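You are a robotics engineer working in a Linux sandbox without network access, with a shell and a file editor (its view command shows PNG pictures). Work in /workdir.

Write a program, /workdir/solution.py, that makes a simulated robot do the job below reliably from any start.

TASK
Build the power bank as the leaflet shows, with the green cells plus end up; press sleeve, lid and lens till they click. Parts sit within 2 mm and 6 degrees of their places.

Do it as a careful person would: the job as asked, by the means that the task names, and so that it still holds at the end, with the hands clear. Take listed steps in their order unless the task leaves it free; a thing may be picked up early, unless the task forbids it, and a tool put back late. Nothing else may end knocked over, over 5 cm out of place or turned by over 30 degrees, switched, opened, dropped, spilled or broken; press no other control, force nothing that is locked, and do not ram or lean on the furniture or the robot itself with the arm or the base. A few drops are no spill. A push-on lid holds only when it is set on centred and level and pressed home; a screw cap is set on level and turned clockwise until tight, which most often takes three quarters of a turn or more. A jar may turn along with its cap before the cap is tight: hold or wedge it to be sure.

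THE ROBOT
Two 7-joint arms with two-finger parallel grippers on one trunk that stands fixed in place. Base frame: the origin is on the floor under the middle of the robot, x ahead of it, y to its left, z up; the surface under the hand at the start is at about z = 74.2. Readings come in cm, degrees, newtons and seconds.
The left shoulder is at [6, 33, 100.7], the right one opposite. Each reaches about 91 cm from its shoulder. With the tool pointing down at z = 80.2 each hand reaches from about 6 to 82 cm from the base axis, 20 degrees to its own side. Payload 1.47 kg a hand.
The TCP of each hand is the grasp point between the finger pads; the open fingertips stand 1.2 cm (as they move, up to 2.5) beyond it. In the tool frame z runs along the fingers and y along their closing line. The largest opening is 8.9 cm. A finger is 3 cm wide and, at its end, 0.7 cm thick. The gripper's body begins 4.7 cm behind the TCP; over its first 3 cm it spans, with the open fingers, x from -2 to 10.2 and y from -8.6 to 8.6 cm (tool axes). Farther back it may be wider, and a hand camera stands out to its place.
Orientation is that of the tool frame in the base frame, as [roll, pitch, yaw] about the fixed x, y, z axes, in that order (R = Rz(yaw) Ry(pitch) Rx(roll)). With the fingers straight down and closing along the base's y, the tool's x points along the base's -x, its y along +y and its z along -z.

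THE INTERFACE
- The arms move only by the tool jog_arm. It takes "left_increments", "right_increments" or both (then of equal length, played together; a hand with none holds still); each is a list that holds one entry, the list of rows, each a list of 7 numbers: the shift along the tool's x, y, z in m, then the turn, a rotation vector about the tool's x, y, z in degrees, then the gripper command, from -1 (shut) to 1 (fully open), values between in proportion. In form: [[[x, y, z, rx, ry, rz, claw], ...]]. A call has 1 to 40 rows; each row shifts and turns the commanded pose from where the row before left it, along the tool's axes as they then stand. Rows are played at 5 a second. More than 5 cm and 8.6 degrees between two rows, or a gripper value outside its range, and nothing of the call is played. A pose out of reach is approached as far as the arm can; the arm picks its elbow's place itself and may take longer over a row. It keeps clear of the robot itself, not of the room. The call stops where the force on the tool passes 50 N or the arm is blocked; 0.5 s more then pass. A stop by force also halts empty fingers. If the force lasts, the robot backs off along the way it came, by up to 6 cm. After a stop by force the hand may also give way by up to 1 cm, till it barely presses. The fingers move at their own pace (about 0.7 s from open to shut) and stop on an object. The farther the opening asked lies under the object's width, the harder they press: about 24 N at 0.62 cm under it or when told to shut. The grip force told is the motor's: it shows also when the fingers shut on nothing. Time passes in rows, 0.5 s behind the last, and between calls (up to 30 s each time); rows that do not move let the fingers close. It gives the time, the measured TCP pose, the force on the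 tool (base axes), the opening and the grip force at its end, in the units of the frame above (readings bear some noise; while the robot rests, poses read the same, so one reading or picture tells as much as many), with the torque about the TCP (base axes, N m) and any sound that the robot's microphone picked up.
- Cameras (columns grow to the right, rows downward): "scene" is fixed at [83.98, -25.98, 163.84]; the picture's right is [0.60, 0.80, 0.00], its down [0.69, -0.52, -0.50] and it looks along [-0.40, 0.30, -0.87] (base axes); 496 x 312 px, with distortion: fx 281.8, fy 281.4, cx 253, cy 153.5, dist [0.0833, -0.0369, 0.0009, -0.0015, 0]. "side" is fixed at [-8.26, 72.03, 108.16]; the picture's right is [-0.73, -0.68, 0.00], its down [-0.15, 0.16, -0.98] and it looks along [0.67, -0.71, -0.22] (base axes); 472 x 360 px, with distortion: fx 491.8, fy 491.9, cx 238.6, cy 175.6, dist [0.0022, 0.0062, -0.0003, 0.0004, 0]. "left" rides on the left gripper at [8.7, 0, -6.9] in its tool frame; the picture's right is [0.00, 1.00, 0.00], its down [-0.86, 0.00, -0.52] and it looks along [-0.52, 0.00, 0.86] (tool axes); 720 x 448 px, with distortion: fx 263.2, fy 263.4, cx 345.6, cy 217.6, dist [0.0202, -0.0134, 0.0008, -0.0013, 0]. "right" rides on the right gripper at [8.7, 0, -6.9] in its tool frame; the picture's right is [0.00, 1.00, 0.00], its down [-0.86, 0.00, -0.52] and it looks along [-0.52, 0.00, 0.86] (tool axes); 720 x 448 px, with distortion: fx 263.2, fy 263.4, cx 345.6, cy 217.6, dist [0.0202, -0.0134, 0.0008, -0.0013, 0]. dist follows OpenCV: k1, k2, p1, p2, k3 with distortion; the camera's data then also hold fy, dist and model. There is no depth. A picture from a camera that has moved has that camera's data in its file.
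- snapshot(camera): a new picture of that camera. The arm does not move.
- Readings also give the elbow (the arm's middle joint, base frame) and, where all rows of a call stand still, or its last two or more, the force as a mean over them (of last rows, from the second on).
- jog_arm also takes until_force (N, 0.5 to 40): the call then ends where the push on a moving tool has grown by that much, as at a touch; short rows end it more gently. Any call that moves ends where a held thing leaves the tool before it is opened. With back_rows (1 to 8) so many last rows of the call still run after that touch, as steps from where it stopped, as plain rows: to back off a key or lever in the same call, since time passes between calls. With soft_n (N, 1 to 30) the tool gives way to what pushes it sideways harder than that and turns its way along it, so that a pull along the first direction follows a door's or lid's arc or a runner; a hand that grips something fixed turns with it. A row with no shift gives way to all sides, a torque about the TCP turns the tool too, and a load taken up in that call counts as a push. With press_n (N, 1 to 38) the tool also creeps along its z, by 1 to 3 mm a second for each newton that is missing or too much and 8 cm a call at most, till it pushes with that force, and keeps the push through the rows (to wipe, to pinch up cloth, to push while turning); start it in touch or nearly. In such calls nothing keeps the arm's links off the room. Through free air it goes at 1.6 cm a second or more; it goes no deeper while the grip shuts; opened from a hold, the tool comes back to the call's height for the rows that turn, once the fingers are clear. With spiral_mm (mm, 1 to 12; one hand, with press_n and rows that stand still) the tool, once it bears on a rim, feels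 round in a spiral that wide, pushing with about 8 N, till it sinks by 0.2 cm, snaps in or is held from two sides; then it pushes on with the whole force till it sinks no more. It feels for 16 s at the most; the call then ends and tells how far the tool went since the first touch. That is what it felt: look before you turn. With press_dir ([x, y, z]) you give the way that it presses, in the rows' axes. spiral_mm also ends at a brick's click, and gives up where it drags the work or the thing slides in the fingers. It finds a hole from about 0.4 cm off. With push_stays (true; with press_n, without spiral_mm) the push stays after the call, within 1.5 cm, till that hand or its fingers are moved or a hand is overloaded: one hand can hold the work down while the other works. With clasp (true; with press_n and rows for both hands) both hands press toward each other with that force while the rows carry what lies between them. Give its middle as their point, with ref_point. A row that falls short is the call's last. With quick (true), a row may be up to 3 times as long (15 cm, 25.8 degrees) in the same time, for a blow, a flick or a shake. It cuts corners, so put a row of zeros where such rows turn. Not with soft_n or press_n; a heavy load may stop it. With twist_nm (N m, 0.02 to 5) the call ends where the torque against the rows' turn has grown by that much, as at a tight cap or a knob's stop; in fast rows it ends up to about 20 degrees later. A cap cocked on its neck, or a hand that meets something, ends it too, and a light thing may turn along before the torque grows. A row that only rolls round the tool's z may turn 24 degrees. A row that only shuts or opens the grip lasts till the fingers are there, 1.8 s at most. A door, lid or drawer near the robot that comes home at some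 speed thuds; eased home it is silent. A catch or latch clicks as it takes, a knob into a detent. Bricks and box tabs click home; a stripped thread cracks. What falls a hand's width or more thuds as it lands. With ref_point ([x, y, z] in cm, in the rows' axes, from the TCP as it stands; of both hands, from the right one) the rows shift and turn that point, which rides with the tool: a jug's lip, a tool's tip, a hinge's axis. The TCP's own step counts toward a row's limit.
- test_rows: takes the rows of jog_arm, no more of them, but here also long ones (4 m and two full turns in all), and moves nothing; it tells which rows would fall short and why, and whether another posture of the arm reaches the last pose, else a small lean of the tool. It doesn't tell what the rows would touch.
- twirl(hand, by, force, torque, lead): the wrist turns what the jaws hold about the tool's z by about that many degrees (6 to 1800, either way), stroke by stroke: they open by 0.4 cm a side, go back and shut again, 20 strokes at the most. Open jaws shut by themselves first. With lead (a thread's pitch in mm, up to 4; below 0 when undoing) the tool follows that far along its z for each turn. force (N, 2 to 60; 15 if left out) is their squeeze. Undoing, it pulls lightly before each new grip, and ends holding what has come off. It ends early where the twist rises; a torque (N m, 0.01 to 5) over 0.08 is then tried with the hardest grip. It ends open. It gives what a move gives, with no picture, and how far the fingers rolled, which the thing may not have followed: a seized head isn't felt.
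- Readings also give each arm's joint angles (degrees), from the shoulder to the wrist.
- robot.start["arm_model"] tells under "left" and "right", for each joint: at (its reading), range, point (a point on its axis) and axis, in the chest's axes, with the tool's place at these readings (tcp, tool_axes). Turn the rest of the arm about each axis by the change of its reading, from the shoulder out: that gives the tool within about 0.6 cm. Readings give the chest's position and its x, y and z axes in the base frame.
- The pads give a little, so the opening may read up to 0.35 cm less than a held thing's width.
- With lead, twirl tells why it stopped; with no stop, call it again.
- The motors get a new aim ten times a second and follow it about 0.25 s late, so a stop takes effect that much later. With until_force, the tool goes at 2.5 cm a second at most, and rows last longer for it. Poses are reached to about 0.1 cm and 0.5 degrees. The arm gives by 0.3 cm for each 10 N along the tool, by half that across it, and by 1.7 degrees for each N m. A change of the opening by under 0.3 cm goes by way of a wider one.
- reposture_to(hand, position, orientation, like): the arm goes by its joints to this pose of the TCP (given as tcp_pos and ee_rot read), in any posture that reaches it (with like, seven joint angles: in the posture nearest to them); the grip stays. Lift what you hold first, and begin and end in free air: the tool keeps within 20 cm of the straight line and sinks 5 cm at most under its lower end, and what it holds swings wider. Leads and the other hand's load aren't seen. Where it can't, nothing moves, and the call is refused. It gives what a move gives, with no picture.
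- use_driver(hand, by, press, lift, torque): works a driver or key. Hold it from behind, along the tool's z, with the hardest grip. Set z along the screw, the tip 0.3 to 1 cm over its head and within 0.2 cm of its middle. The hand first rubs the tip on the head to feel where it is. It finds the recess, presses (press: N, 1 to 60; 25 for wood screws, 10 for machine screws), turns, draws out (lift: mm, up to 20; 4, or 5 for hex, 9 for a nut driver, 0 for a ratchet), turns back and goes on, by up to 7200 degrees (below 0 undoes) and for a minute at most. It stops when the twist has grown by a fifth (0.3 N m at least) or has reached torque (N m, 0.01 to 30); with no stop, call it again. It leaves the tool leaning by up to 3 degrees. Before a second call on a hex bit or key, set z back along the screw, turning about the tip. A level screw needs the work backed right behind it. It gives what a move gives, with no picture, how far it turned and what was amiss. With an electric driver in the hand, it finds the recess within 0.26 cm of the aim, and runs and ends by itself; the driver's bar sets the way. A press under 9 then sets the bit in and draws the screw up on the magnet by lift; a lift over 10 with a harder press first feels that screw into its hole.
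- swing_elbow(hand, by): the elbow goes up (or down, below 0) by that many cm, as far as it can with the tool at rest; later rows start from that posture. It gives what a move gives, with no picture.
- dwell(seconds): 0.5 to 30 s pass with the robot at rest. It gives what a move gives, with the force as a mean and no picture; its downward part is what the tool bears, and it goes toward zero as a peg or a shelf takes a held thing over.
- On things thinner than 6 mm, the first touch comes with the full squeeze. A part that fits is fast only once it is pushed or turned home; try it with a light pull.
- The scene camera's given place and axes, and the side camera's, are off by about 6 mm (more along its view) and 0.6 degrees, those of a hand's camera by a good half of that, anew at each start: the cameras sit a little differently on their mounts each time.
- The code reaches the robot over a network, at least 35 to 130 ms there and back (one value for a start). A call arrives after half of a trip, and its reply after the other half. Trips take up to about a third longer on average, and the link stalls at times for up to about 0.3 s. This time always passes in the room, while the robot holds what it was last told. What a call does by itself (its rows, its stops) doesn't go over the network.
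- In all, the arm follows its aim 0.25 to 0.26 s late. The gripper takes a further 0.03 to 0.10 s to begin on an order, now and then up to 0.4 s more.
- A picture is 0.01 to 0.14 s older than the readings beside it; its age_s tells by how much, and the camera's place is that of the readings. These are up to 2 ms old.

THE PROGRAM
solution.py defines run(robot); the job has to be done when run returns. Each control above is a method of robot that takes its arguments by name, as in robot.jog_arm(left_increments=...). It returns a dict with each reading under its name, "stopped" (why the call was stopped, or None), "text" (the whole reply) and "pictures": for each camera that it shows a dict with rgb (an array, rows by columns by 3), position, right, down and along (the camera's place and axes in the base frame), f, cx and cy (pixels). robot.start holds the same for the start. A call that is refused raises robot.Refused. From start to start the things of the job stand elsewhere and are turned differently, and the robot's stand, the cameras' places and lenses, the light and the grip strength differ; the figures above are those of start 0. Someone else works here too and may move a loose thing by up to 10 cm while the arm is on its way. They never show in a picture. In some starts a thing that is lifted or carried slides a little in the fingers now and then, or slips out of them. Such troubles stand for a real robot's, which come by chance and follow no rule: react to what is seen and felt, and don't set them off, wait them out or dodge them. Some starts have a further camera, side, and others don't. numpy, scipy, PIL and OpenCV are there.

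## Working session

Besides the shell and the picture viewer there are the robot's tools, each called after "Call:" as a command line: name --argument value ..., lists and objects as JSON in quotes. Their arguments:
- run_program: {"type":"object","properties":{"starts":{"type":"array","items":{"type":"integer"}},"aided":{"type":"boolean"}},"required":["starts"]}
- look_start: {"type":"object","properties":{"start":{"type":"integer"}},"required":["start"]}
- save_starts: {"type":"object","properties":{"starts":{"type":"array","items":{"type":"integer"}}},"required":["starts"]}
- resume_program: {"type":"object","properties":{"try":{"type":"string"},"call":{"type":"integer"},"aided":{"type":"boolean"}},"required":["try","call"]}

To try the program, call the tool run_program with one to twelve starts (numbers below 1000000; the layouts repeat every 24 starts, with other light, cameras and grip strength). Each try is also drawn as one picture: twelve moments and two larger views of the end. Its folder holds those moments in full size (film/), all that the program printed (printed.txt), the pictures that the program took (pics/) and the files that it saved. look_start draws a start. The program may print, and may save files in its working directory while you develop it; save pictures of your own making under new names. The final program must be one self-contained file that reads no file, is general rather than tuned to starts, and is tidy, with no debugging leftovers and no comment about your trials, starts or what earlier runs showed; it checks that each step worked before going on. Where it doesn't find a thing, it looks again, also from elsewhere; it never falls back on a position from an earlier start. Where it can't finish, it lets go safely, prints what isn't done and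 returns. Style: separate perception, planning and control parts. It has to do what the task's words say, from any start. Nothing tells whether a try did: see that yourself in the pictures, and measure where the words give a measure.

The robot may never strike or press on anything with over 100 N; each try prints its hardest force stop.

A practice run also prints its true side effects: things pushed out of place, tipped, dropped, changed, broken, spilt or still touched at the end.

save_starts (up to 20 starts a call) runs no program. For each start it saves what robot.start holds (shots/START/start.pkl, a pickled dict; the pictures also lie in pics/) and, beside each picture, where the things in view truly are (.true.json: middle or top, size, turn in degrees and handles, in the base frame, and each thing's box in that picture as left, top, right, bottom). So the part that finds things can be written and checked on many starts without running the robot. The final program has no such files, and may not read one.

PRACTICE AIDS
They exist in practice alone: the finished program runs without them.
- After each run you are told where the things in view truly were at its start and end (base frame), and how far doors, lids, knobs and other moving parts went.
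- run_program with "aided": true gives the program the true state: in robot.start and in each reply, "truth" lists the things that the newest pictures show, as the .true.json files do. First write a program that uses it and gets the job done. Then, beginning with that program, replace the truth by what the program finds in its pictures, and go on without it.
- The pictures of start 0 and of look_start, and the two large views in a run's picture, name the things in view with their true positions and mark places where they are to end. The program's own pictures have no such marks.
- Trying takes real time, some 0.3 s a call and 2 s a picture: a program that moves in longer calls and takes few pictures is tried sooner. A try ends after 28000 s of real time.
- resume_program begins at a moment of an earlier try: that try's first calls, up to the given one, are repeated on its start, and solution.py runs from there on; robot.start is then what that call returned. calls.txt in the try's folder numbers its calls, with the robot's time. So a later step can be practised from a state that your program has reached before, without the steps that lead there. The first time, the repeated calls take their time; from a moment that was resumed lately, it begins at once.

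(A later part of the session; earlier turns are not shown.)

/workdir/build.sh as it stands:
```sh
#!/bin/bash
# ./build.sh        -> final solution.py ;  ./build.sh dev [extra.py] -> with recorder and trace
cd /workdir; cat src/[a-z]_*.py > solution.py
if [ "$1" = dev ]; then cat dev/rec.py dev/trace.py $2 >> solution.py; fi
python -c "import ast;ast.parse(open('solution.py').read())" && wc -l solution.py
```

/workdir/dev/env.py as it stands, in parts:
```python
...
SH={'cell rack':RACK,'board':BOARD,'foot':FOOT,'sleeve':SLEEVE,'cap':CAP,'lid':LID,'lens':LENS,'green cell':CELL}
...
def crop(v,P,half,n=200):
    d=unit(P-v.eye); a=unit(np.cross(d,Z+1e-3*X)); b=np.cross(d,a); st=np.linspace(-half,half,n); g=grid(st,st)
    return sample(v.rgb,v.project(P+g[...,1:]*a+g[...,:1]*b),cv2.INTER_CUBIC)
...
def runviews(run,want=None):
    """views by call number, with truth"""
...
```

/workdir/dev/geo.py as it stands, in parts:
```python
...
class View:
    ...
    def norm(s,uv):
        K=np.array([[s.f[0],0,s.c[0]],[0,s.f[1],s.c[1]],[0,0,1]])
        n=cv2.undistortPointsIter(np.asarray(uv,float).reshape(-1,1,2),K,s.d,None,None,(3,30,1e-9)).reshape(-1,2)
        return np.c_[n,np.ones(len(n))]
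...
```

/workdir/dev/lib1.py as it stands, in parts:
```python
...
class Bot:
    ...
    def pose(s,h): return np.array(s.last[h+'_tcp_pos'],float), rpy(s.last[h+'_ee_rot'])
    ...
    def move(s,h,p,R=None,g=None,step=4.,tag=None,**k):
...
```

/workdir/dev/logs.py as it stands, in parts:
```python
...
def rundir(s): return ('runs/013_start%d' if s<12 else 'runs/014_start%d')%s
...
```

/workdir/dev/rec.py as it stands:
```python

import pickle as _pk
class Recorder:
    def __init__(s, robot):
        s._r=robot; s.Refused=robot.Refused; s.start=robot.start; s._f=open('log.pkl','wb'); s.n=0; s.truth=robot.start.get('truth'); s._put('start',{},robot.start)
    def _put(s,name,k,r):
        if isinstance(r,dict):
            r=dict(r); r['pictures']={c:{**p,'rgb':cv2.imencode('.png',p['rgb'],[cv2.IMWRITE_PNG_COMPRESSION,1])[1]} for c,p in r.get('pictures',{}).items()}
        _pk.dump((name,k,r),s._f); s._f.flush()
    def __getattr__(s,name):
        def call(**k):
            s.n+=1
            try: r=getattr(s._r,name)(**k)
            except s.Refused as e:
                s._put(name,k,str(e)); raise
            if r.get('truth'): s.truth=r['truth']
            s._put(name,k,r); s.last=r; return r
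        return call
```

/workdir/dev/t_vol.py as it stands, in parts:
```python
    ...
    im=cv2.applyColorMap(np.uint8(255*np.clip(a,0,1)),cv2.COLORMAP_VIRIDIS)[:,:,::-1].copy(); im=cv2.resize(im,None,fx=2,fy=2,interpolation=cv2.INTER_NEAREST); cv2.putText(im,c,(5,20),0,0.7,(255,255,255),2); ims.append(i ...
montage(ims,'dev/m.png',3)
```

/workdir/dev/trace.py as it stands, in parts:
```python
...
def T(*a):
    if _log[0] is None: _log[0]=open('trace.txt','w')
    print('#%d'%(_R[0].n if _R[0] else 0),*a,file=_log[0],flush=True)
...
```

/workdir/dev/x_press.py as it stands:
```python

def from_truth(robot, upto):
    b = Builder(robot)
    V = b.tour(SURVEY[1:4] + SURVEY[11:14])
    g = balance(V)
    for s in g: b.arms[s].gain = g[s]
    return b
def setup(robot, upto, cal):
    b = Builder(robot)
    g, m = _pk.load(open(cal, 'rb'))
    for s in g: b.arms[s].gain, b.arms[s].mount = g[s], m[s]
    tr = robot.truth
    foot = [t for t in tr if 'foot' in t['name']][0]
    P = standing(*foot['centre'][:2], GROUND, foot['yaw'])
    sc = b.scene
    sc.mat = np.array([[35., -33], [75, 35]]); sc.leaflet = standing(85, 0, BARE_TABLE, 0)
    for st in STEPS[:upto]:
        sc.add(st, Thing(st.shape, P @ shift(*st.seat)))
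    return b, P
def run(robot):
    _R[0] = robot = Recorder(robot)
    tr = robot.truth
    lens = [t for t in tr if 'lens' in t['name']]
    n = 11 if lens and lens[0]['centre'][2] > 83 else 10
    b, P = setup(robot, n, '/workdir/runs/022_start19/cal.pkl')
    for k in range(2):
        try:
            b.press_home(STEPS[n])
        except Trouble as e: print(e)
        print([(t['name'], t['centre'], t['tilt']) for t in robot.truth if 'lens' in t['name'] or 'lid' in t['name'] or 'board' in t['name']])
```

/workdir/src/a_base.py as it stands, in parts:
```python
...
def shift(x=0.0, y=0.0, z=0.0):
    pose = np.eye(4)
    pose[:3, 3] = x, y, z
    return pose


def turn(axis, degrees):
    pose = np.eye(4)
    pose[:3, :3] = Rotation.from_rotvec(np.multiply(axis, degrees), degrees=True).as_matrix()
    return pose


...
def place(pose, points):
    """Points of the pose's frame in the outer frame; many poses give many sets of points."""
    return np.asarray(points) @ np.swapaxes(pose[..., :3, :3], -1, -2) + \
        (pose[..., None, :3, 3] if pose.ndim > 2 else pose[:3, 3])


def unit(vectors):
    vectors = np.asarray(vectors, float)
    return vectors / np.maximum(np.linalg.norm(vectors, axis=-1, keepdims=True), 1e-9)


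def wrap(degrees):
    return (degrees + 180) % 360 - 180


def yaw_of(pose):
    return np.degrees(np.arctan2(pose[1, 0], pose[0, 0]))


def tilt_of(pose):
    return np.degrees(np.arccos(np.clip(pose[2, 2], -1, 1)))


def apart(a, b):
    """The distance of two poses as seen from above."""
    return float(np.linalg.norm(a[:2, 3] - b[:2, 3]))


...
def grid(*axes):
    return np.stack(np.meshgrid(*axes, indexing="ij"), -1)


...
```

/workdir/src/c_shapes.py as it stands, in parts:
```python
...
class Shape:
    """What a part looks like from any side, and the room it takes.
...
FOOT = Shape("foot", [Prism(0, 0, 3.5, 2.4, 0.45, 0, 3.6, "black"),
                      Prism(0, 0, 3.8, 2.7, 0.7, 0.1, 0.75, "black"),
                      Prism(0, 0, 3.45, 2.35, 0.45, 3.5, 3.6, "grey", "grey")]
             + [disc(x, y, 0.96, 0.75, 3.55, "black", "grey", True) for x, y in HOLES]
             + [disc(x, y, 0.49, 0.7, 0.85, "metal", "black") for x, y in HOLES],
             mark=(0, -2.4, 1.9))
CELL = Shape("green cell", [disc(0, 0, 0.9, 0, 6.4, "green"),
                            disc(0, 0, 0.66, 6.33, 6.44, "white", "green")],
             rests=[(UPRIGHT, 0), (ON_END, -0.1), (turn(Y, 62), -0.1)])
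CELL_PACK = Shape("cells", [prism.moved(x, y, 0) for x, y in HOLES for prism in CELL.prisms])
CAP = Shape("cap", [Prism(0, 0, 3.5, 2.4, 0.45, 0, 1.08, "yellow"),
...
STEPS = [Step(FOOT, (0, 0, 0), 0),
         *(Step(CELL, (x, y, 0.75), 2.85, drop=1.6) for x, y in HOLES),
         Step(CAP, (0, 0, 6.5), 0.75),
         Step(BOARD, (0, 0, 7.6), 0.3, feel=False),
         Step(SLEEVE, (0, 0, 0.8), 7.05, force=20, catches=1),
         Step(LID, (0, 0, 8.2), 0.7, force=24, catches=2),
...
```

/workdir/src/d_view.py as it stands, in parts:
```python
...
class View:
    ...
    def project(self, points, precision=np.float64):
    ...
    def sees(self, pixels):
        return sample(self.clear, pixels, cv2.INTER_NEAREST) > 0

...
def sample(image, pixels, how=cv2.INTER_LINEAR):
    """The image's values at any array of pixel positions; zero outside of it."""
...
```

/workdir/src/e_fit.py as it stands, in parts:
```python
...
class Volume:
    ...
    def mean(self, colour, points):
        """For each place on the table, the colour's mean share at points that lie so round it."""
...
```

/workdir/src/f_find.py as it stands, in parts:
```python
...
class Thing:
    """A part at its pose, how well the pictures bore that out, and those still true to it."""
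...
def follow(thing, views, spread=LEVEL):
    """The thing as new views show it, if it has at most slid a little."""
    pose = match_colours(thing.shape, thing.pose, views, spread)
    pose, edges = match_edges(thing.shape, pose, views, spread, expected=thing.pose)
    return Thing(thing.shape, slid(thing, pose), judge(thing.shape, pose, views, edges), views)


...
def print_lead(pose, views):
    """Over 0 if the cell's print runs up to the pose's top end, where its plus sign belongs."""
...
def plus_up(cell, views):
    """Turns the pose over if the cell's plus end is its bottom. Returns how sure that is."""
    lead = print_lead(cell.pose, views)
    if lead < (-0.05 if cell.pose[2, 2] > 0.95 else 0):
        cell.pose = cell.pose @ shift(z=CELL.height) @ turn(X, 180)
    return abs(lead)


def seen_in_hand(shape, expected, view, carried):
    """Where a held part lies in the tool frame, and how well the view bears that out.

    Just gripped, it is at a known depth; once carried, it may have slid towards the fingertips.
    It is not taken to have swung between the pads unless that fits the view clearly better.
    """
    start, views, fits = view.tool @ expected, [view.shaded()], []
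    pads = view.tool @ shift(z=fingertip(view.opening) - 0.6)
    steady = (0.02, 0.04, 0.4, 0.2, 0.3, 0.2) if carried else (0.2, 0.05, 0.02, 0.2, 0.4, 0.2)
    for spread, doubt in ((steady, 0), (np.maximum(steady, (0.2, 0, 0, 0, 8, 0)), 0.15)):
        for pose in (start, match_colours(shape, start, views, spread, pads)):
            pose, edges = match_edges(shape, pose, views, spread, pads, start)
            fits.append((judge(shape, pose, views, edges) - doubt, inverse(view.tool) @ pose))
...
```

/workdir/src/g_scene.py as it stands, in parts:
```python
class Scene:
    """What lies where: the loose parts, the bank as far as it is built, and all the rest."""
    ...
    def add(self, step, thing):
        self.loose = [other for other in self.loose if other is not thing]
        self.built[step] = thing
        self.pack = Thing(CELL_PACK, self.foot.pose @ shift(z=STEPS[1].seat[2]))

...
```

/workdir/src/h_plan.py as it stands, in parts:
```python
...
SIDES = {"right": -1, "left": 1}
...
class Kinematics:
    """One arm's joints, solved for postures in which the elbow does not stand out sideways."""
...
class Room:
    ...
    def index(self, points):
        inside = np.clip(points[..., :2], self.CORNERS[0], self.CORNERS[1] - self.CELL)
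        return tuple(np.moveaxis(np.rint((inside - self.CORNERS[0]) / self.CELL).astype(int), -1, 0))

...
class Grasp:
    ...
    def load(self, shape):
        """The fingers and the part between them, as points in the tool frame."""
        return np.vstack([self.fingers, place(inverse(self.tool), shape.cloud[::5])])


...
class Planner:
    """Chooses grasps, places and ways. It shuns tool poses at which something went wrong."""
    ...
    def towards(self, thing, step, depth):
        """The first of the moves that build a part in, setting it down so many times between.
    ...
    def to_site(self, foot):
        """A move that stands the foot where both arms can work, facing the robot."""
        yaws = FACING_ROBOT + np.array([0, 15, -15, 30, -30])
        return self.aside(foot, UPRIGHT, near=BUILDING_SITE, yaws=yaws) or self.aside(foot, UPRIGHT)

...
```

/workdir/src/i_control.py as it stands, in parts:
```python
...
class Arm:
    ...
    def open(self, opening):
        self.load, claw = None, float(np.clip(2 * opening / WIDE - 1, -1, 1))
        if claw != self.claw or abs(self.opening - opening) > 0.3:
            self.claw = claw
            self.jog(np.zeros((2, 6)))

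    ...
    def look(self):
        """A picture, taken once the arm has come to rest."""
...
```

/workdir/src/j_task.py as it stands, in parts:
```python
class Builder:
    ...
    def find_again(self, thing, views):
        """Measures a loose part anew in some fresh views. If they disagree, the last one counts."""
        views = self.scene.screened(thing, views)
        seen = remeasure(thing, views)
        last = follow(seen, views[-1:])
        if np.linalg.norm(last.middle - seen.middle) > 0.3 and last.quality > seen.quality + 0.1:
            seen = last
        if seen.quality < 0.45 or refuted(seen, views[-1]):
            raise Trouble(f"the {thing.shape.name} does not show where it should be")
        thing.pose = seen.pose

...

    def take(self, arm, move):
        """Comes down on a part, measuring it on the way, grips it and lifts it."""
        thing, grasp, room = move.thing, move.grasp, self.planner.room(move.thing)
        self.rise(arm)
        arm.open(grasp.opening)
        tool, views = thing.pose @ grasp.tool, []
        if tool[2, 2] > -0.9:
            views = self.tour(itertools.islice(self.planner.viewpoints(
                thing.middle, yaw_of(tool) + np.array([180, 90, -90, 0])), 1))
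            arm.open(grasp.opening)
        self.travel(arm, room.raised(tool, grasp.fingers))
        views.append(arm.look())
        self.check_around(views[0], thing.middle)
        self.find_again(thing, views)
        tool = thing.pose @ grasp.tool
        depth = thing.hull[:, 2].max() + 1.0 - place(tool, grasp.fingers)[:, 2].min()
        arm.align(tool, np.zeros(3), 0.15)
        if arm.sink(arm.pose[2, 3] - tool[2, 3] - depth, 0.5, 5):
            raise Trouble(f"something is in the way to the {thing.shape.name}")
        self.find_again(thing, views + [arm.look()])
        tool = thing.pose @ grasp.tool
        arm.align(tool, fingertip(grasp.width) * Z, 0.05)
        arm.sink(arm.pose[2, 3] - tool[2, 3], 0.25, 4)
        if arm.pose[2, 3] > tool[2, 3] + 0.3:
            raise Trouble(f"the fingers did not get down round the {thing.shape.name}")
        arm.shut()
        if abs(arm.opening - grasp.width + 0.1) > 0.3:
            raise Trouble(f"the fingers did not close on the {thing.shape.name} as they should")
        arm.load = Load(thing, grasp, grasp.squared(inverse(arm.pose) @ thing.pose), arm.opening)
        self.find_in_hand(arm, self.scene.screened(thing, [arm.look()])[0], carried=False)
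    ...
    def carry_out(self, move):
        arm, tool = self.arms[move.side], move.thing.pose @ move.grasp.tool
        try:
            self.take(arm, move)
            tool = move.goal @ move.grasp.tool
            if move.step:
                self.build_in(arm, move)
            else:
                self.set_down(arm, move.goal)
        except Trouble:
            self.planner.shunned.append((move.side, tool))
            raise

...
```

```bash
cd /workdir && ./build.sh && cat > dev/t_flip.py <<'EOF'
from env import *
R={**pickle.load(open('dev/scenea.pkl','rb')),**pickle.load(open('dev/sceneb.pkl','rb'))}
BY={s.name:s for s in SH.values()}
def desc(T): return '(%.0f,%.0f y%.0f t%.0f)'%(T[0,3],T[1,3],wrap(yaw_of(T)+180),180-tilt_of(T))
for s in map(int,sys.argv[1:]):
    with open(rundir(s)+'/log.pkl','rb') as f: st=pickle.load(f)[2]
    chest=shift(*st['chest position']); chest[:3,:3]=np.transpose(st['chest axes'])
    S=Scene(); S.mat,S.clutter,th,S.leaflet=R[s]; th=[Thing(BY[n],p,q) for n,p,q in th]; S.racks,S.loose=th[:1],th[1:]
    P=Planner(S,{h:Kinematics(st['arm_model'][h],chest) for h in SIDES})
    m=P.to_site([t for t in S.loose if t.shape is FOOT][0]); m.thing.pose=m.goal; S.add(STEPS[0],m.thing)
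    cell=min([t for t in S.loose if t.shape is CELL and t.pose[2,2]>.95],key=lambda t:apart(t.pose,shift(55,10)))
    cell.pose=cell.pose@shift(z=CELL.height)@turn(X,180); o=[]; t0=time.time()
    for n in range(5):
        m=P.towards(cell,STEPS[1],0) or P.towards(cell,STEPS[1],1) or P.towards(cell,STEPS[1],2)
        if m is None: o.append('NONE'); break
        a,b=m.thing.pose@m.grasp.tool,m.goal@m.grasp.tool
        o.append('%s%s%s%s c%.1f tilt%.0f %.0fs'%(m.side[0],desc(a),'>' if m.step else '~',desc(b),m.cost,tilt_of(m.goal),time.time()-t0))
        m.thing.pose=m.goal
        if m.step: break
    print(s,'; '.join(o),flush=True)
EOF
(python dev/t_flip.py 7 13 17 21 0 4 > /tmp/a.txt 2>&1 & python dev/t_plan.py x 2 3 4 22 8 > /tmp/b.txt 2>&1; wait); cat /tmp/a.txt /tmp/b.txt
```

```text
2239 solution.py
7 l(54,20 y84 t65)~(46,18 y-120 t25) c5.7 tilt90 1s; l(43,14 y-120 t45)~(43,16 y30 t45) c6.0 tilt0 2s; l(45,17 y150 t0)>(45,8 y0 t0) c-0.0 tilt0 2s
13 r(62,2 y-95 t65)~(50,-14 y90 t25) c6.8 tilt90 1s; r(50,-9 y90 t45)~(51,-14 y120 t45) c5.1 tilt0 2s; r(50,-12 y60 t0)>(51,8 y0 t0) c1.2 tilt0 3s
17 l(60,8 y98 t55)~(62,14 y-90 t35) c6.3 tilt90 3s; l(62,9 y-90 t45)~(62,14 y-90 t45) c4.8 tilt0 3s; l(62,12 y30 t0)>(58,-2 y0 t0) c0.3 tilt0 3s
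21 r(61,1 y-97 t65)~(60,-3 y-90 t25) c4.9 tilt90 1s; r(60,-7 y-90 t45)~(61,-6 y120 t45) c5.1 tilt0 1s; r(60,-4 y60 t0)>(51,-5 y0 t0) c-0.0 tilt0 1s
0 l(66,16 y-94 t55)~(49,4 y-60 t35) c4.9 tilt90 1s; r(51,1 y-60 t55)~(49,-14 y90 t35) c4.6 tilt0 2s; r(49,-12 y105 t0)>(40,8 y0 t0) c1.2 tilt0 2s
4 l(49,8 y-95 t65)~(53,10 y-150 t25) c4.3 tilt90 1s; l(49,7 y-150 t45)~(52,6 y90 t45) c3.6 tilt0 2s; l(52,9 y30 t0)>(40,11 y0 t0) c-0.0 tilt0 2s
2 5s/1 v2 foot r(44,-1 y95 t0)~(44,-3 y-90 t0) c0.0 o6.1;  cell l(75,16 y12 t12)~(40,13 y-97 t12) c2.7 o3.1;  cell l(40,10 y83 t35)~(40,14 y83 t55) c3.6 o3.1
3 20s/5 v1 foot l(63,9 y-165 t0)~(55,-7 y-90 t0) c1.1 o6.1;  cell l(78,14 y161 t12)~(57,9 y15 t12) c1.6 o3.1;  cell r(76,-5 y-157 t12)~(63,-15 y45 t12) c2.2 o3.1;  cell l(63,41 y-160 t0)~(56,8 y12 t0) c0.0 o3.1;  cell l(55,8 y-168 t45)~(56,10 y-48 t45) c4.8 o3.1; lid r(76,-12 y-168 t12)~(49,5 y90 t12) c3.6 o8.9
4 6s/1 v0 foot l(66,15 y53 t0)~(39,9 y-90 t0) c0.0 o6.1;  cell l(45,40 y-86 t12)~(53,10 y48 t45) c5.9 o3.1
22 7s/2 v2 foot r(69,-3 y114 t0)~(44,-6 y-90 t0) c0.0 o6.1;  cell l(70,36 y98 t45)~(44,22 y-62 t45) c4.8 o3.1;  cell l(52,31 y-88 t16)~(47,21 y45 t45) c7.1 o3.1
8 5s/1 v3 foot l(71,24 y-35 t0)~(50,8 y-90 t0) c0.0 o6.1;  cell l(72,44 y92 t0)~(42,18 y177 t0) c0.0 o3.1;  cell l(43,18 y-3 t35)~(44,20 y87 t55) c4.7 o3.1; board l(51,-4 y15 t21)~(43,21 y30 t0) c1.0 o1.6; lid l(72,6 y155 t12)~(63,5 y90 t12) c2.8 o8.9
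```

```bash
cd /workdir && ./build.sh dev dev/x_flip.py
```

```text
2334 solution.py
```

Call:
run_program --starts '[7,13,17,21]' --aided true

```text
start 7: the program ran to its end; ended at 410 s after 279 calls; force stops 0; side effects: none; picture: runs/026_start7/film.png
truly, at the start (base frame, cm): power bank foot middle [45.0, 16.6, 76.0], turned -121.0 degrees; green cell middle [38.8, 26.2, 77.4], turned 153.0 degrees; green cell middle [54.1, 17.9, 77.9], turned -90.0 degrees; green cell middle [39.1, -3.4, 77.4], turned 180.0 degrees; green cell middle [65.0, 19.7, 77.4], turned -25.0 degrees; green cell middle [66.9, -3.2, 77.4], turned -83.0 degrees; green cell middle [60.2, 2.2, 77.4], turned 105.0 degrees; yellow contact cap middle [41.3, -20.6, 74.9], turned -27.0 degrees; green charger board middle [45.7, -11.0, 74.8], turned -10.0 degrees; blue sleeve middle [62.0, -35.5, 78.0], turned 138.0 degrees; white top lid middle [58.9, -8.6, 74.7], turned -95.0 degrees; orange torch lens middle [46.3, -5.4, 74.9], turned 142.0 degrees; rusty cell middle [54.1, 13.1, 77.9], turned -90.0 degrees; rusty cell middle [58.9, 17.9, 77.9], turned -90.0 degrees; cell rack middle [56.5, 15.5, 75.3], turned -90.0 degrees; cross screwdriver middle [54.5, 35.0, 75.5], turned 0.0 degrees
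truly, at the end (base frame, cm): power bank foot middle [43.6, 5.7, 76.0], turned -90.0 degrees; green cell middle [38.8, 26.2, 77.4], turned 153.0 degrees; green cell middle [44.7, 16.8, 77.4], turned -92.0 degrees; green cell middle [39.1, -3.4, 77.4], turned 180.0 degrees; green cell middle [65.0, 19.7, 77.4], turned -25.0 degrees; green cell middle [66.9, -3.2, 77.4], turned -83.0 degrees; green cell middle [60.2, 2.2, 77.4], turned 105.0 degrees; yellow contact cap middle [41.3, -20.6, 74.9], turned -27.0 degrees; green charger board middle [45.7, -11.0, 74.8], turned -10.0 degrees; blue sleeve middle [62.0, -35.5, 78.0], turned 138.0 degrees; white top lid middle [58.9, -8.6, 74.7], turned -95.0 degrees; orange torch lens middle [46.3, -5.4, 74.9], turned 142.0 degrees; parts stand middle [48.5, -30.0, 74.8], turned -90.0 degrees; cross screwdriver middle [54.5, 35.0, 75.5], turned 0.0 degrees; blue face plate middle [54.5, 47.0, 74.6], turned 0.0 degrees; rusty cell middle [58.9, 17.9, 77.9], turned -90.0 degrees

start 13: the program ran to its end; ended at 225 s after 131 calls; force stops 0; side effects: none; picture: runs/026_start13/film.png
truly, at the start (base frame, cm): power bank foot middle [48.6, 3.1, 76.0], turned -98.0 degrees; green cell middle [47.7, 17.2, 77.4], turned -115.0 degrees; green cell middle [57.1, 27.9, 77.9], turned -99.0 degrees; green cell middle [40.5, -16.5, 77.4], turned -110.0 degrees; green cell middle [73.0, 19.0, 77.4], turned -34.0 degrees; green cell middle [61.1, 22.4, 77.9], turned -99.0 degrees; green cell middle [61.8, 4.3, 77.4], turned 12.0 degrees; yellow contact cap middle [39.1, -27.6, 74.9], turned 55.0 degrees; green charger board middle [62.3, -18.8, 74.8], turned 154.0 degrees; blue sleeve middle [40.0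, -4.3, 78.0], turned 75.0 degrees; white top lid middle [59.5, -3.5, 74.7], turned 25.0 degrees; orange torch lens middle [65.0, 11.2, 74.9], turned 25.0 degrees; parts stand middle [48.5, -25.0, 74.8], turned -90.0 degrees; rusty cell middle [56.4, 23.2, 77.9], turned -99.0 degrees; rusty cell middle [61.9, 27.2, 77.9], turned -99.0 degrees; cell rack middle [59.1, 25.2, 75.3], turned -99.0 degrees
truly, at the end (base frame, cm): 
a place is out of the arm's reach

start 17: the program ran to its end; ended at 346 s after 184 calls; force stops 0; side effects: none; picture: runs/026_start17/film.png
truly, at the start (base frame, cm): power bank foot middle [56.9, -3.4, 76.0], turned -85.0 degrees; green cell middle [45.2, 28.2, 77.4], turned 129.0 degrees; green cell middle [41.2, 16.1, 75.1], turned -96.0 degrees; green cell middle [64.2, -11.3, 77.4], turned 67.0 degrees; green cell middle [58.1, 27.7, 77.4], turned -102.0 degrees; green cell middle [70.4, 14.6, 77.4], turned 41.0 degrees; green cell middle [60.5, 5.2, 77.4], turned 147.0 degrees; yellow contact cap middle [69.5, 1.2, 74.9], turned -13.0 degrees; green charger board middle [44.6, -2.6, 74.8], turned -160.0 degrees; blue sleeve middle [59.8, -24.3, 78.0], turned -92.0 degrees; white top lid middle [74.0, -8.6, 74.7], turned 81.0 degrees; orange torch lens middle [47.5, -9.7, 74.9], turned -10.0 degrees; parts stand middle [48.5, -30.0, 74.8], turned -90.0 degrees; rusty cell middle [47.9, 11.8, 77.9], turned -88.0 degrees; rusty cell middle [52.5, 16.8, 77.9], turned -88.0 degrees; cell rack middle [50.2, 14.3, 75.3], turned -88.0 degrees
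truly, at the end (base frame, cm): power bank foot middle [56.9, -3.4, 76.0], turned -85.0 degrees; green cell middle [45.2, 28.2, 77.4], turned 129.0 degrees; green cell middle [41.2, 16.1, 75.1], turned -96.0 degrees; green cell middle [64.2, -11.3, 77.4], turned 67.0 degrees; green cell middle [58.1, 27.7, 77.4], turned -102.0 degrees; green cell middle [70.4, 14.6, 77.4], turned 41.0 degrees; green cell middle [60.4, 8.2, 75.1], turned -178.0 degrees; yellow contact cap middle [69.5, 1.2, 74.9], turned -13.0 degrees; green charger board middle [44.6, -2.6, 74.8], turned -160.0 degrees; blue sleeve middle [59.8, -24.3, 78.0], turned -92.0 degrees; white top lid middle [74.0, -8.6, 74.7], turned 81.0 degrees; orange torch lens middle [47.5, -9.7, 74.9], turned -10.0 degrees; parts stand middle [48.5, -30.0, 74.8], turned -90.0 degrees; cross screwdriver middle [54.5, 35.0, 75.5], turned 0.0 degrees; blue face plate middle [54.5, 47.0, 74.6], turned 0.0 degrees; rusty cell middle [52.5, 16.8, 77.9], turned -88.0 degrees
the green cell has left the fingers

start 21: the program ran to its end; ended at 422 s after 282 calls; force stops 0; side effects: none; picture: runs/026_start21/film.png
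truly, at the start (base frame, cm): power bank foot middle [55.9, -6.1, 76.0], turned -45.0 degrees; green cell middle [53.0, 29.8, 77.4], turned -176.0 degrees; green cell middle [59.7, 20.0, 77.9], turned -98.0 degrees; green cell middle [55.7, -16.0, 77.4], turned -115.0 degrees; green cell middle [68.7, 35.2, 77.2], turned -38.0 degrees; green cell middle [81.1, 9.1, 77.4], turned -103.0 degrees; green cell middle [61.5, 3.7, 77.4], turned 17.0 degrees; yellow contact cap middle [66.5, -11.3, 74.9], turned -138.0 degrees; green charger board middle [46.3, -19.6, 75.1], turned -57.0 degrees; blue sleeve middle [48.6, 6.7, 78.0], turned 135.0 degrees; white top lid middle [66.8, -28.7, 74.7], turned 65.0 degrees; orange torch lens middle [69.0, 1.1, 74.9], turned -81.0 degrees; rusty cell middle [59.0, 15.3, 77.9], turned -98.0 degrees; rusty cell middle [64.4, 19.3, 77.9], turned -98.0 degrees; cell rack middle [61.7, 17.3, 75.3], turned -98.0 degrees; parts stand middle [49.8, -23.9, 74.8], turned -125.0 degrees
truly, at the end (base frame, cm): power bank foot middle [49.7, -7.2, 76.0], turned -90.0 degrees; green cell middle [53.0, 29.8, 77.4], turned -176.0 degrees; green cell middle [59.7, 20.0, 77.9], turned -98.0 degrees; green cell middle [55.7, -16.0, 77.4], turned -115.0 degrees; green cell middle [68.7, 35.2, 77.2], turned -38.0 degrees; green cell middle [81.1, 9.1, 77.4], turned -103.0 degrees; green cell middle [59.8, -4.3, 77.4], turned -77.0 degrees; yellow contact cap middle [66.5, -11.3, 74.9], turned -138.0 degrees; green charger board middle [46.3, -19.6, 75.1], turned -57.0 degrees; blue sleeve middle [48.6, 6.7, 78.0], turned 135.0 degrees; white top lid middle [66.8, -28.7, 74.7], turned 65.0 degrees; orange torch lens middle [69.0, 1.1, 74.9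], turned -81.0 degrees; parts stand middle [49.8, -23.9, 74.8], turned -125.0 degrees; cross screwdriver middle [59.5, 40.0, 75.5], turned 0.0 degrees; blue face plate middle [59.5, 52.0, 74.6], turned 0.0 degrees; rusty cell middle [59.0, 15.3, 77.9], turned -98.0 degrees
```

```bash
cd /workdir && for s in 7 13 17 21; do echo == $s; grep -v "align miss" runs/026_start$s/trace.txt | cut -c1-170 | grep -E "MOVE|TROUBLE|FLIP|LOOKED|LEAD|HEARD|inhand|shut|END|READ"; done
```

```text
== 7
#62 READ 20 missing [] built 0 doubt [] oard0.85 foot0.91 eeve0.91 cap0.93 lid0.94 lens0.90 cell0.93 cell0.90 cell0.88 cell0.88 cell0.86 cell0.84
#62 MOVE foot left (45.0,16.6,78.4 y-121 t0) ~ (43.7,5.7,78.4 y-90 t0) c0.0 o6.1 cpu24 wall96
#71   shut 4.82
#73   inhand0 q0.95 d [-0.08  0.03 -0.  ] [ 0.01 -0.2  -0.  ] err[-0.01 -0.02 -0.01] y-0.3 t0.4/0
#77   inhand q0.97 d [0.   0.04 0.03] [ 0.05 -0.06  0.02] err[ 0.09  0.01 -0.06] y0.1 t0.1/0
#83 FLIP -0.9999999280440768
#83 MOVE green cell left (54.4,20.2,79.7 y83 t65) ~ (45.6,18.2,77.4 y-120 t25) c5.7 o3.1 cpu26 wall126
#100   shut 1.78
#102   inhand0 q0.78 d [-0.05 -0.   -0.  ] [-0.  0. -0.] err[-0.    0.03 -0.17] y0.0 t179.9/1
#104 TROUBLE reposture_to was refused (it found no way there; nothing moved)
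#108   inhand q0.68 d [0.   0.01 0.12] [-0.01 -0.08 -0.01] err[-0.06 -0.18 -0.07] y0.0 t89.7/90
#114 MOVE green cell left (43.2,14.3,77.3 y-119 t45) ~ (42.7,15.5,80.2 y30 t45) c6.0 o3.1 cpu27 wall165
#131   shut 1.79
#133   inhand0 q0.78 d [-0.02  0.02 -0.  ] [-0.02  0.01  0.01] err[-0.07 -0.02 -0.04] y0.0 t90.0/90
#137   inhand q1.01 d [-0.01  0.05 -0.06] [-0.07 -0.03  0.04] err[0.02 0.01 0.14] y0.0 t0.1/179
#150 LOOKED
#157 LOOKED
#164 LOOKED
#198 LEAD -0.18029311612648738
#198 FLIP -0.9999999999999998
#198 MOVE green cell left (42.7,15.6,78.2 y-150 t55) ~ (44.7,17.5,77.4 y-90 t35) c4.6 o3.1 cpu31 wall242
#213   shut 1.8
#215   inhand0 q0.63 d [-0.01 -0.02  0.  ] [-0.01 -0.05 -0.03] err[-0.02  0.01 -0.11] y0.0 t179.9/179
#220   inhand q0.77 d [-0.   -0.01  0.04] [-0.01  0.   -0.02] err[ 0.02 -0.04 -0.02] y0.0 t89.9/90
#226 MOVE green cell left (44.4,13.3,77.3 y-89 t45) ~ (45.8,18.6,80.2 y-120 t45) c5.1 o3.1 cpu32 wall269
#242   shut 1.83
#244   inhand0 q0.73 d [ 0.02 -0.02 -0.01] [ 0.02  0.05 -0.01] err[ 0.02 -0.07 -0.01] y0.0 t90.0/90
#248   inhand q0.99 d [ 0.01 -0.08  0.04] [ 0.1   0.03 -0.06] err[-0.01  0.01  0.09] y0.0 t0.4/2
#262 LOOKED
#269 LOOKED
#276 LOOKED
== 13
#62 READ 20 missing [] built 0 doubt ['green cell'] oard0.83 foot0.94 eeve0.93 cap0.88 lid0.92 lens0.89 cell0.96 cell0.95 cell0.93 cell0.89 cell0.88 cell0.50
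#74 READ 24 missing [] built 0 doubt [] oard0.83 foot0.94 eeve0.93 cap0.88 lid0.92 lens0.90 cell0.96 cell0.95 cell0.93 cell0.93 cell0.90 cell0.88
#74 FLIP -0.9999988444865785
#74 MOVE green cell right (61.7,2.0,79.2 y-93 t65) ~ (50.0,-13.8,77.4 y90 t25) c6.8 o3.1 cpu41 wall132
#88   shut 1.77
#90   inhand0 q0.67 d [ 0.02  0.04 -0.  ] [0.01 0.05 0.03] err[ 0.08 -0.08 -0.07] y0.0 t179.9/1
#92 TROUBLE reposture_to was refused (it found no way there; nothing moved)
#96   inhand q0.84 d [-0.    0.01 -0.06] [0.01 0.02 0.02] err[ 0.02 -0.03  0.11] y0.0 t90.0/90
#102 MOVE green cell right (50.0,-9.0,77.3 y90 t45) ~ (51.1,-14.0,80.2 y120 t45) c5.1 o3.1 cpu43 wall174
#116   shut 1.77
#118   inhand0 q0.90 d [-0.06 -0.01 -0.  ] [ 0.01  0.   -0.  ] err[ 0.01  0.13 -0.07] y0.0 t90.0/90
#122   inhand q0.99 d [ 0.01 -0.01  0.1 ] [ 0.01  0.05 -0.01] err[-0.01  0.07  0.09] y0.0 t0.3/180
#129 TROUBLE a place is out of the arm's reach
== 17
#62 READ 20 missing ['green cell'] built 0 doubt ['green cell'] oard0.88 foot0.90 eeve0.91 cap0.92 lid0.82 lens0.90 cell0.93 cell0.92 cell0.88 cell0.85 cell0.82
#163 READ 53 missing [] built 0 doubt ['green cell'] oard0.83 foot0.90 eeve0.92 cap0.94 lid0.83 lens0.90 cell0.96 cell0.92 cell0.90 cell0.88 cell0.86 cell0.83
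#163 FLIP -0.9999982682976118
#163 MOVE green cell right (61.2,3.0,79.7 y-71 t55) ~ (49.7,-15.7,77.4 y-90 t35) c5.5 o3.1 cpu52 wall248
#178   shut 1.8
#180   inhand0 q0.60 d [-0.01  0.03 -0.  ] [0.   0.07 0.01] err[-0.02  0.01 -0.07] y0.0 t179.8/1
#181 TROUBLE the green cell has left the fingers
== 21
#62 READ 20 missing [] built 0 doubt [] oard0.75 foot0.89 eeve0.91 cap0.97 lid0.94 lens0.96 cell0.98 cell0.98 cell0.87 cell0.86 cell0.78 cell0.77
#62 MOVE foot right (55.8,-6.1,78.4 y-45 t0) ~ (49.7,-7.3,78.4 y-90 t0) c0.0 o6.1 cpu23 wall93
#73   shut 4.77
#75   inhand0 q0.97 d [-0.04 -0.03  0.  ] [ 0.04 -0.2  -0.02] err[ 0.07 -0.08 -0.01] y0.2 t0.4/0
#79   inhand q0.97 d [-0.02  0.02  0.02] [ 0.06 -0.12 -0.03] err[ 0.05 -0.14  0.04] y0.2 t0.3/0
#85 FLIP -0.9999996640056426
#85 MOVE green cell right (61.3,1.3,79.2 y-93 t65) ~ (59.7,-2.5,77.4 y-90 t25) c4.9 o3.1 cpu25 wall124
#101   shut 1.81
#103   inhand0 q0.78 d [-0.04  0.03 -0.  ] [0.   0.06 0.02] err[-0.03 -0.14 -0.13] y0.0 t179.9/0
#108   inhand q0.81 d [-0.    0.    0.12] [-0.    0.04 -0.01] err[-0.02 -0.09  0.05] y0.0 t90.0/90
#114 MOVE green cell right (59.4,-7.5,77.4 y90 t35) ~ (60.8,-6.4,79.7 y-60 t55) c4.2 o3.1 cpu27 wall164
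#128   shut 1.85
#130   inhand0 q0.57 d [-0.06  0.03  0.  ] [0.02 0.01 0.03] err[-0.05 -0.02  0.01] y0.0 t90.0/90
#134   inhand q0.74 d [-0.   -0.01 -0.16] [-0.    0.03 -0.01] err[ 0.13 -0.14  0.2 ] y0.0 t0.1/178
#148 LOOKED
#157 LOOKED
#164 LOOKED
#198 LEAD -0.103001809739248
#198 FLIP -1.0000000000000002
#198 MOVE green cell right (60.6,-6.4,79.2 y-60 t65) ~ (59.7,-2.5,77.4 y-90 t25) c4.7 o3.1 cpu30 wall243
#214   shut 1.86
#216   inhand0 q0.83 d [-0.01 -0.02  0.  ] [-0.01 -0.02 -0.04] err[ 0.04 -0.12 -0.11] y0.0 t179.8/179
#221   inhand q0.74 d [-0.    0.    0.08] [-0.01  0.04 -0.02] err[-0.03 -0.12 -0.02] y0.0 t90.0/90
#227 MOVE green cell right (60.2,-6.6,77.4 y92 t35) ~ (57.6,-5.5,79.7 y-150 t55) c3.9 o3.1 cpu32 wall272
#242   shut 1.76
#244   inhand0 q0.71 d [-0.04  0.03  0.  ] [-0.01  0.03 -0.01] err[ 0.   -0.04  0.  ] y0.0 t90.0/90
#249   inhand q0.85 d [-0.    0.04 -0.11] [ 0.   -0.01  0.03] err[-0.08 -0.09  0.05] y0.0 t0.1/1
#263 LOOKED
#272 LOOKED
#279 LOOKED
```

```bash
cd /workdir && cat > dev/t1.py <<'EOF'
from env import *
rows=[]
for s,(A,B) in ((7,([150,157,164],[262,269,276])),(21,([148,157,164],[263,272,279]))):
    V=runviews(f'runs/026_start{s}')
    keys=sorted(V)
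    for L in (A,B):
        row=[]
        for n in L:
            for k in (keys[keys.index(n)-1],n):
                v=V[k]; C=[t for t in v.truth if 'green cell' in t['name']]
                t=min(C,key=lambda t:np.linalg.norm(np.array(t['centre'][:2])-v.tool[:2,3]))
                P=np.array(t['centre'])+[0,0,3.22]
                row.append(np.uint8(np.clip(crop(v,P,1.3,200)*v.gain,0,255)))
        rows.append(np.hstack(row))
cv2.imwrite('dev/m.png',np.vstack(rows)[...,::-1])
EOF
python dev/t1.py
```

```text
(no output)
```

View /workdir/dev/m.png

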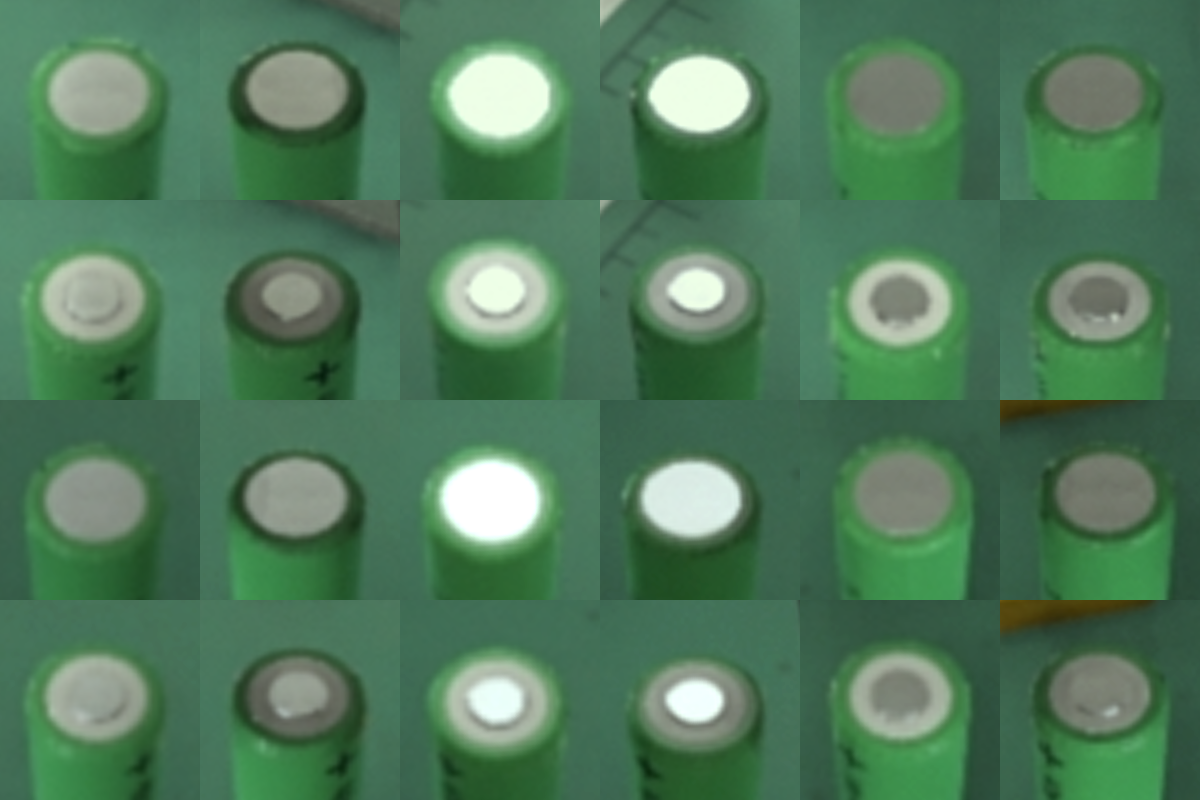

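```bash
cd /workdir && cat > dev/t_btn.py <<'EOF'
from env import *
import re
def rough(pose,view):
    steps=np.arange(-0.44,0.45,0.04); pts=grid(steps,steps,[CELL.height]).reshape(-1,3); pts=pts[np.hypot(*pts.T[:2])<0.45]
    px=view.project(place(pose,pts))
    if not view.sees(px).all(): return np.nan
    light=np.log(sample(cv2.GaussianBlur(np.float32(view.rgb).mean(2),(0,0),0.6),px)+8)
    return np.ptp(np.percentile(light,[1,99]))
def one(run,pairs):
    V=runviews(run,[k for p in pairs for k in p]); out=[]
    for p in pairs:
        vs=[V[k] for k in p]; v=vs[-1]
        C=[t for t in v.truth if 'green cell' in t['name']]
        if not C: continue
        t=min(C,key=lambda t:np.linalg.norm(np.array(t['centre'][:2])-v.tool[:2,3]))
        if 5<t['tilt']<175: continue
        th=Thing(CELL,shift(*t['centre'])@shift(z=-CELL.height/2)); th=follow(th,vs)
        out.append((run[5:],p,t['tilt'],[round(float(rough(th.pose,v)),2) for v in vs],round(float(print_lead(th.pose,vs)),2),180-round(tilt_of(v.tool))))
    return out
res=[]
if sys.argv[1]=='m':
    for s,L in ((7,[150,157,164,262,269,276]),(21,[148,157,164,263,272,279])):
        keys=sorted(runviews(f'runs/026_start{s}'))
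        for r in one(f'runs/026_start{s}',[(keys[keys.index(n)-1],n) for n in L]): print(r)
else:
  for run in sorted(glob.glob(sys.argv[1])):
    pairs=[];cur=None
    for l in open(run+'/trace.txt'):
        if 'MOVE' in l: cur=[] if 'green cell' in l else None
        elif 'remeasure' in l and cur is not None:
            cur.append(int(l.split()[0][1:]))
            if len(cur)==2: pairs.append(tuple(cur)); cur=None
    r=one(run,pairs); print(run[5:],' '.join('%.2f/%.2f%s'%(*x[3],'' if x[2]<90 else 'MINUS') for x in r),flush=True)
EOF
python dev/t_btn.py m; (python dev/t_btn.py 'runs/02[0]_*' > /tmp/a.txt 2>&1 & python dev/t_btn.py 'runs/02[12]_*' > /tmp/b.txt 2>&1; wait); cat /tmp/a.txt /tmp/b.txt
```

```text
('026_start7', (147, 150), 180, [0.12, 0.07], -0.11, 0)
('026_start7', (154, 157), 180, [0.0, 0.0], -0.02, 0)
('026_start7', (161, 164), 180, [0.05, 0.05], -0.01, 0)
('026_start7', (259, 262), 0, [0.25, 0.54], 0.19, 0)
('026_start7', (266, 269), 0, [0.32, 0.57], -0.01, 0)
('026_start7', (273, 276), 0, [0.37, 0.4], -0.01, 0)
('026_start21', (145, 148), 180, [0.06, 0.07], -0.17, 0)
('026_start21', (154, 157), 180, [0.02, 0.02], -0.01, 0)
('026_start21', (161, 164), 180, [0.04, 0.06], -0.01, 0)
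('026_start21', (260, 263), 0, [0.25, 0.46], 0.15, 0)
('026_start21', (269, 272), 0, [0.45, 0.7], 0.09, 0)
('026_start21', (276, 279), 0, [0.28, 0.35], 0.08, 0)
020_start10 0.42/0.19 0.35/0.18 0.47/0.23 0.40/0.18 0.45/0.27 0.28/0.51 0.32/0.25 0.24/0.51
020_start11 0.34/0.16 0.35/0.50 0.33/0.16 0.23/0.26 0.25/0.48 0.24/0.36
020_start12 0.42/0.14 0.49/0.18 0.48/0.25 0.38/0.09 0.37/0.12 0.44/0.15 0.36/0.54
Traceback (most recent call last):
  File "/workdir/dev/t_btn.py", line 28, in <module>
    for l in open(run+'/trace.txt'):
             ~~~~^^^^^^^^^^^^^^^^^^
FileNotFoundError: [Errno 2] No such file or directory: 'runs/020_start13/trace.txt'
021_start13 0.42/0.20 0.50/0.35 0.43/0.24 0.35/0.61 0.44/0.42 0.42/0.30
021_start14 0.21/0.39 0.51/0.22 0.17/0.39 0.51/0.35 0.26/0.22 0.34/0.47 0.31/0.26 0.30/0.40 0.28/0.23 0.30/0.48 0.30/0.27 0.38/0.18
021_start15 0.37/0.29 0.42/0.28 0.29/0.43 0.43/0.31 0.48/0.68 0.43/0.43 0.30/0.35 0.48/0.52 0.24/0.39
021_start17 0.43/0.19 0.39/0.25 0.38/0.21 0.44/0.17 0.47/0.26 0.38/0.69
021_start18 0.35/0.25 0.42/0.16 0.31/0.22 0.34/0.24 0.43/0.55 0.23/0.42 0.17/0.25 0.40/0.61
021_start2 0.32/0.24 0.40/0.38 0.50/0.26 0.34/0.38 0.42/0.20 0.46/0.19 0.36/0.63
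021_start7 0.41/0.32 0.22/0.44 0.37/0.44 0.47/0.22 0.36/0.34 0.38/0.52
021_start8 0.32/0.21 0.33/0.20 0.38/0.17 0.35/0.29 0.39/0.12 0.22/0.53
022_start14 0.23/0.38 0.52/0.23 0.48/0.28 0.40/0.56 0.33/0.46 0.29/0.47
022_start17 0.41/0.25 0.39/0.23 0.41/0.20 0.42/0.18 0.50/0.23 0.40/0.67
022_start19 0.48/0.13 0.32/0.55 0.56/0.21 0.34/0.15 0.43/0.20 0.43/0.20
022_start20 0.43/0.36 0.39/0.44 0.42/0.33 0.42/0.42 0.48/0.37 0.51/0.34 0.48/0.45 0.39/0.43 0.26/0.64
022_start21 0.36/0.23 0.27/0.18 0.42/0.55 0.37/0.15 0.32/0.44 0.27/0.26 0.20/0.51
022_start22 0.42/0.28 0.47/0.19 0.30/0.44 0.51/0.32 0.33/0.74 0.49/0.17 0.32/0.67 0.29/0.60 0.54/0.23
022_start23 0.42/0.29 0.40/0.23 0.40/0.13 0.29/0.32 0.39/0.27 0.16/0.20 0.26/0.49 0.27/0.31
022_start5 0.45/0.34 0.39/0.14 0.38/0.18 0.52/0.26 0.41/0.44 0.43/0.67
```

```bash
cd /workdir && cat > /tmp/p.py <<'EOF'
import sys; sys.path.insert(0,'dev'); from ed import *
sub('f','''    lead = print_lead(cell.pose, views)
    if lead < (-0.05 if cell.pose[2, 2] > 0.95 else 0):
        cell.pose = cell.pose @ shift(z=CELL.height) @ turn(X, 180)
    return abs(lead)
''','''    lead = print_lead(cell.pose, views)
    if lead < (-0.05 if cell.pose[2, 2] > 0.95 else 0):
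        cell.pose = cell.pose @ END_FOR_END
    return abs(lead)


def minus_shows(cell, views):
    """Whether near views show a cell's top end as even all over, without the plus end's button."""
    steps = np.linspace(-0.44, 0.44, 23)
    points = grid(steps, steps, [CELL.height]).reshape(-1, 3)
    points, spans = place(cell.pose, points[np.hypot(points[:, 0], points[:, 1]) < 0.45]), []
    for view in views:
        pixels = view.project(points)
        if view.sees(pixels).all() and unit(view.eye - points[0]) @ cell.pose[:3, 2] > 0.55:
            grey = cv2.GaussianBlur(np.float32(view.rgb).mean(2), (0, 0), 0.6)
            spans.append(np.ptp(np.percentile(np.log(sample(grey, pixels) + 8), [1, 99])))
    return len(spans) > 1 and np.mean(spans) < 0.135
''')
sub('c','''CELL_PACK = Shape(''','''END_FOR_END = shift(z=CELL.height) @ turn(X, 180)
CELL_PACK = Shape(''')
sub('j','''    def take(self, arm, move):
        """Comes down on a part, measuring it on the way, grips it and lifts it."""
''','''    def approach(self, arm, move):
        """Comes down close over a part, measuring it on the way. Returns the views of it."""
''')
sub('j','''        self.find_again(thing, views + [arm.look()])
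        tool = thing.pose @ grasp.tool
''','''        views.append(arm.look())
        self.find_again(thing, views)
        return views

    def take(self, arm, thing, grasp):
        """Grips the part under the hand and lifts it."""
        tool = thing.pose @ grasp.tool
''')
sub('j','''        arm, tool = self.arms[move.side], move.thing.pose @ move.grasp.tool
        try:
            self.take(arm, move)
''','''        """Makes a move, unless its part turns out to be a cell that stands on its head."""
        arm, thing = self.arms[move.side], move.thing
        tool = thing.pose @ move.grasp.tool
        try:
            views = self.approach(arm, move)
            if thing.shape is CELL and move.step and minus_shows(thing, views):
                thing.pose = thing.pose @ END_FOR_END
                return
            self.take(arm, thing, move.grasp)
''')
EOF
python /tmp/p.py && sed -i 's/^    b, P = setup(robot, n, .*/&; b.ear.catches = 2/' dev/x_press.py && ./build.sh dev dev/x_press.py
```

```text
2360 solution.py
```

Call:
resume_program --try "022_start19" --call 466 --aided true

```text
start 19: the program ran to its end; ended at 733 s after 21 calls; force stops 0; side effects: none; picture: runs/027_start19/film.png
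truly, at the start (base frame, cm): power bank foot middle [59.2, 1.5, 76.0], turned -90.0 degrees; green cell middle [46.6, 27.6, 77.4], turned -149.0 degrees; green cell middle [38.7, 10.9, 77.4], turned 154.0 degrees; green cell middle [45.7, -2.2, 77.4], turned 170.0 degrees; green cell middle [65.8, 22.4, 77.4], turned 4.0 degrees; green cell middle [59.4, 15.6, 77.9], turned -90.0 degrees; green cell middle [71.4, -15.1, 77.4], turned -88.0 degrees; yellow contact cap middle [59.0, -24.2, 74.9], turned 27.0 degrees; green charger board middle [70.2, 2.8, 74.8], turned -74.0 degrees; blue sleeve middle [58.4, -12.0, 78.0], turned -144.0 degrees; white top lid middle [66.7, -35.2, 74.7], turned -82.0 degrees; orange torch lens middle [72.9, 15.7, 74.9], turned 177.0 degrees; rusty cell middle [54.6, 15.6, 77.9], turned -90.0 degrees; parts stand middle [48.5, -30.0, 74.8], turned -90.0 degrees; rusty cell middle [59.4, 20.4, 77.9], turned -90.0 degrees; cell rack middle [57.0, 18.0, 75.3], turned -90.0 degrees
truly, at the end (base frame, cm): power bank foot middle [55.4, -0.2, 76.0], turned -86.0 degrees; green charger board middle [55.4, -0.2, 82.4], turned -86.0 degrees; blue sleeve middle [55.4, -0.2, 78.9], turned -86.0 degrees; white top lid middle [55.4, -0.2, 82.9], turned -86.0 degrees; orange torch lens middle [56.2, -0.2, 83.6], turned 163.0 degrees; rusty cell middle [54.6, 15.6, 77.9], turned -90.0 degrees; cell rack middle [57.0, 18.0, 75.3], turned -90.0 degrees; rusty cell middle [59.4, 20.4, 77.9], turned -90.0 degrees; leaflet middle [88.7, -5.5, 87.3], turned -85.0 degrees; cross screwdriver middle [54.5, 35.0, 75.5], turned 0.0 degrees; parts stand middle [48.5, -30.0, 74.8], turned -90.0 degrees; blue face plate middle [54.5, 47.0, 74.6], turned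 0.0 degrees
[('green charger board', [55.3, -0.2, 82.4], 0), ('white top lid', [55.3, -0.2, 82.9], 0), ('orange torch lens', [56.1, -0.2, 83.6], 0)]
[('green charger board', [55.4, -0.2, 82.4], 0), ('white top lid', [55.4, -0.2, 82.9], 0), ('orange torch lens', [56.2, -0.2, 83.6], 0)]
```

```bash
cd /workdir && cat runs/027_start19/trace.txt | cut -c1-170
```

```text
#0 PRESS lens
#5   follow lid q0.88 d [0.06 0.12 0.  ] 0.3 err[0.06 0.12 0.  ] y0.3 t0.0/0
#7   sink 1.43 went 1.46 lat [-0.02  0.01] F [ 0.3 -0.7 -0.4]  n2
#8   align miss [-0.05  0.02] ang 0.14
#9   HEARD snap
#9   sink 1.20 went 0.60 lat [0.02 0.02] F [-0.1  0.  -0.1] STOP n3
#10   pressed [ 0.1  0.4 24. ] [56.34 -0.08 86.76]
#12 PRESS lens
#15   follow lid q0.87 d [ 0.03  0.02 -0.  ] -0.0 err[ 0.1   0.04 -0.  ] y0.3 t0.0/0
#16   sink 1.42 went 1.40 lat [ 0.03 -0.07] F [-0.5 -0.4 -0.4]  n3
#17   align miss [-0.02 -0.01] ang 0.16
#18   sink 1.20 went 0.59 lat [-0.08  0.06] F [ 0.  -0.3  0.3] STOP n3
#19   pressed [-2.  -2.7 24.2] [56.25 -0.03 86.75]
```

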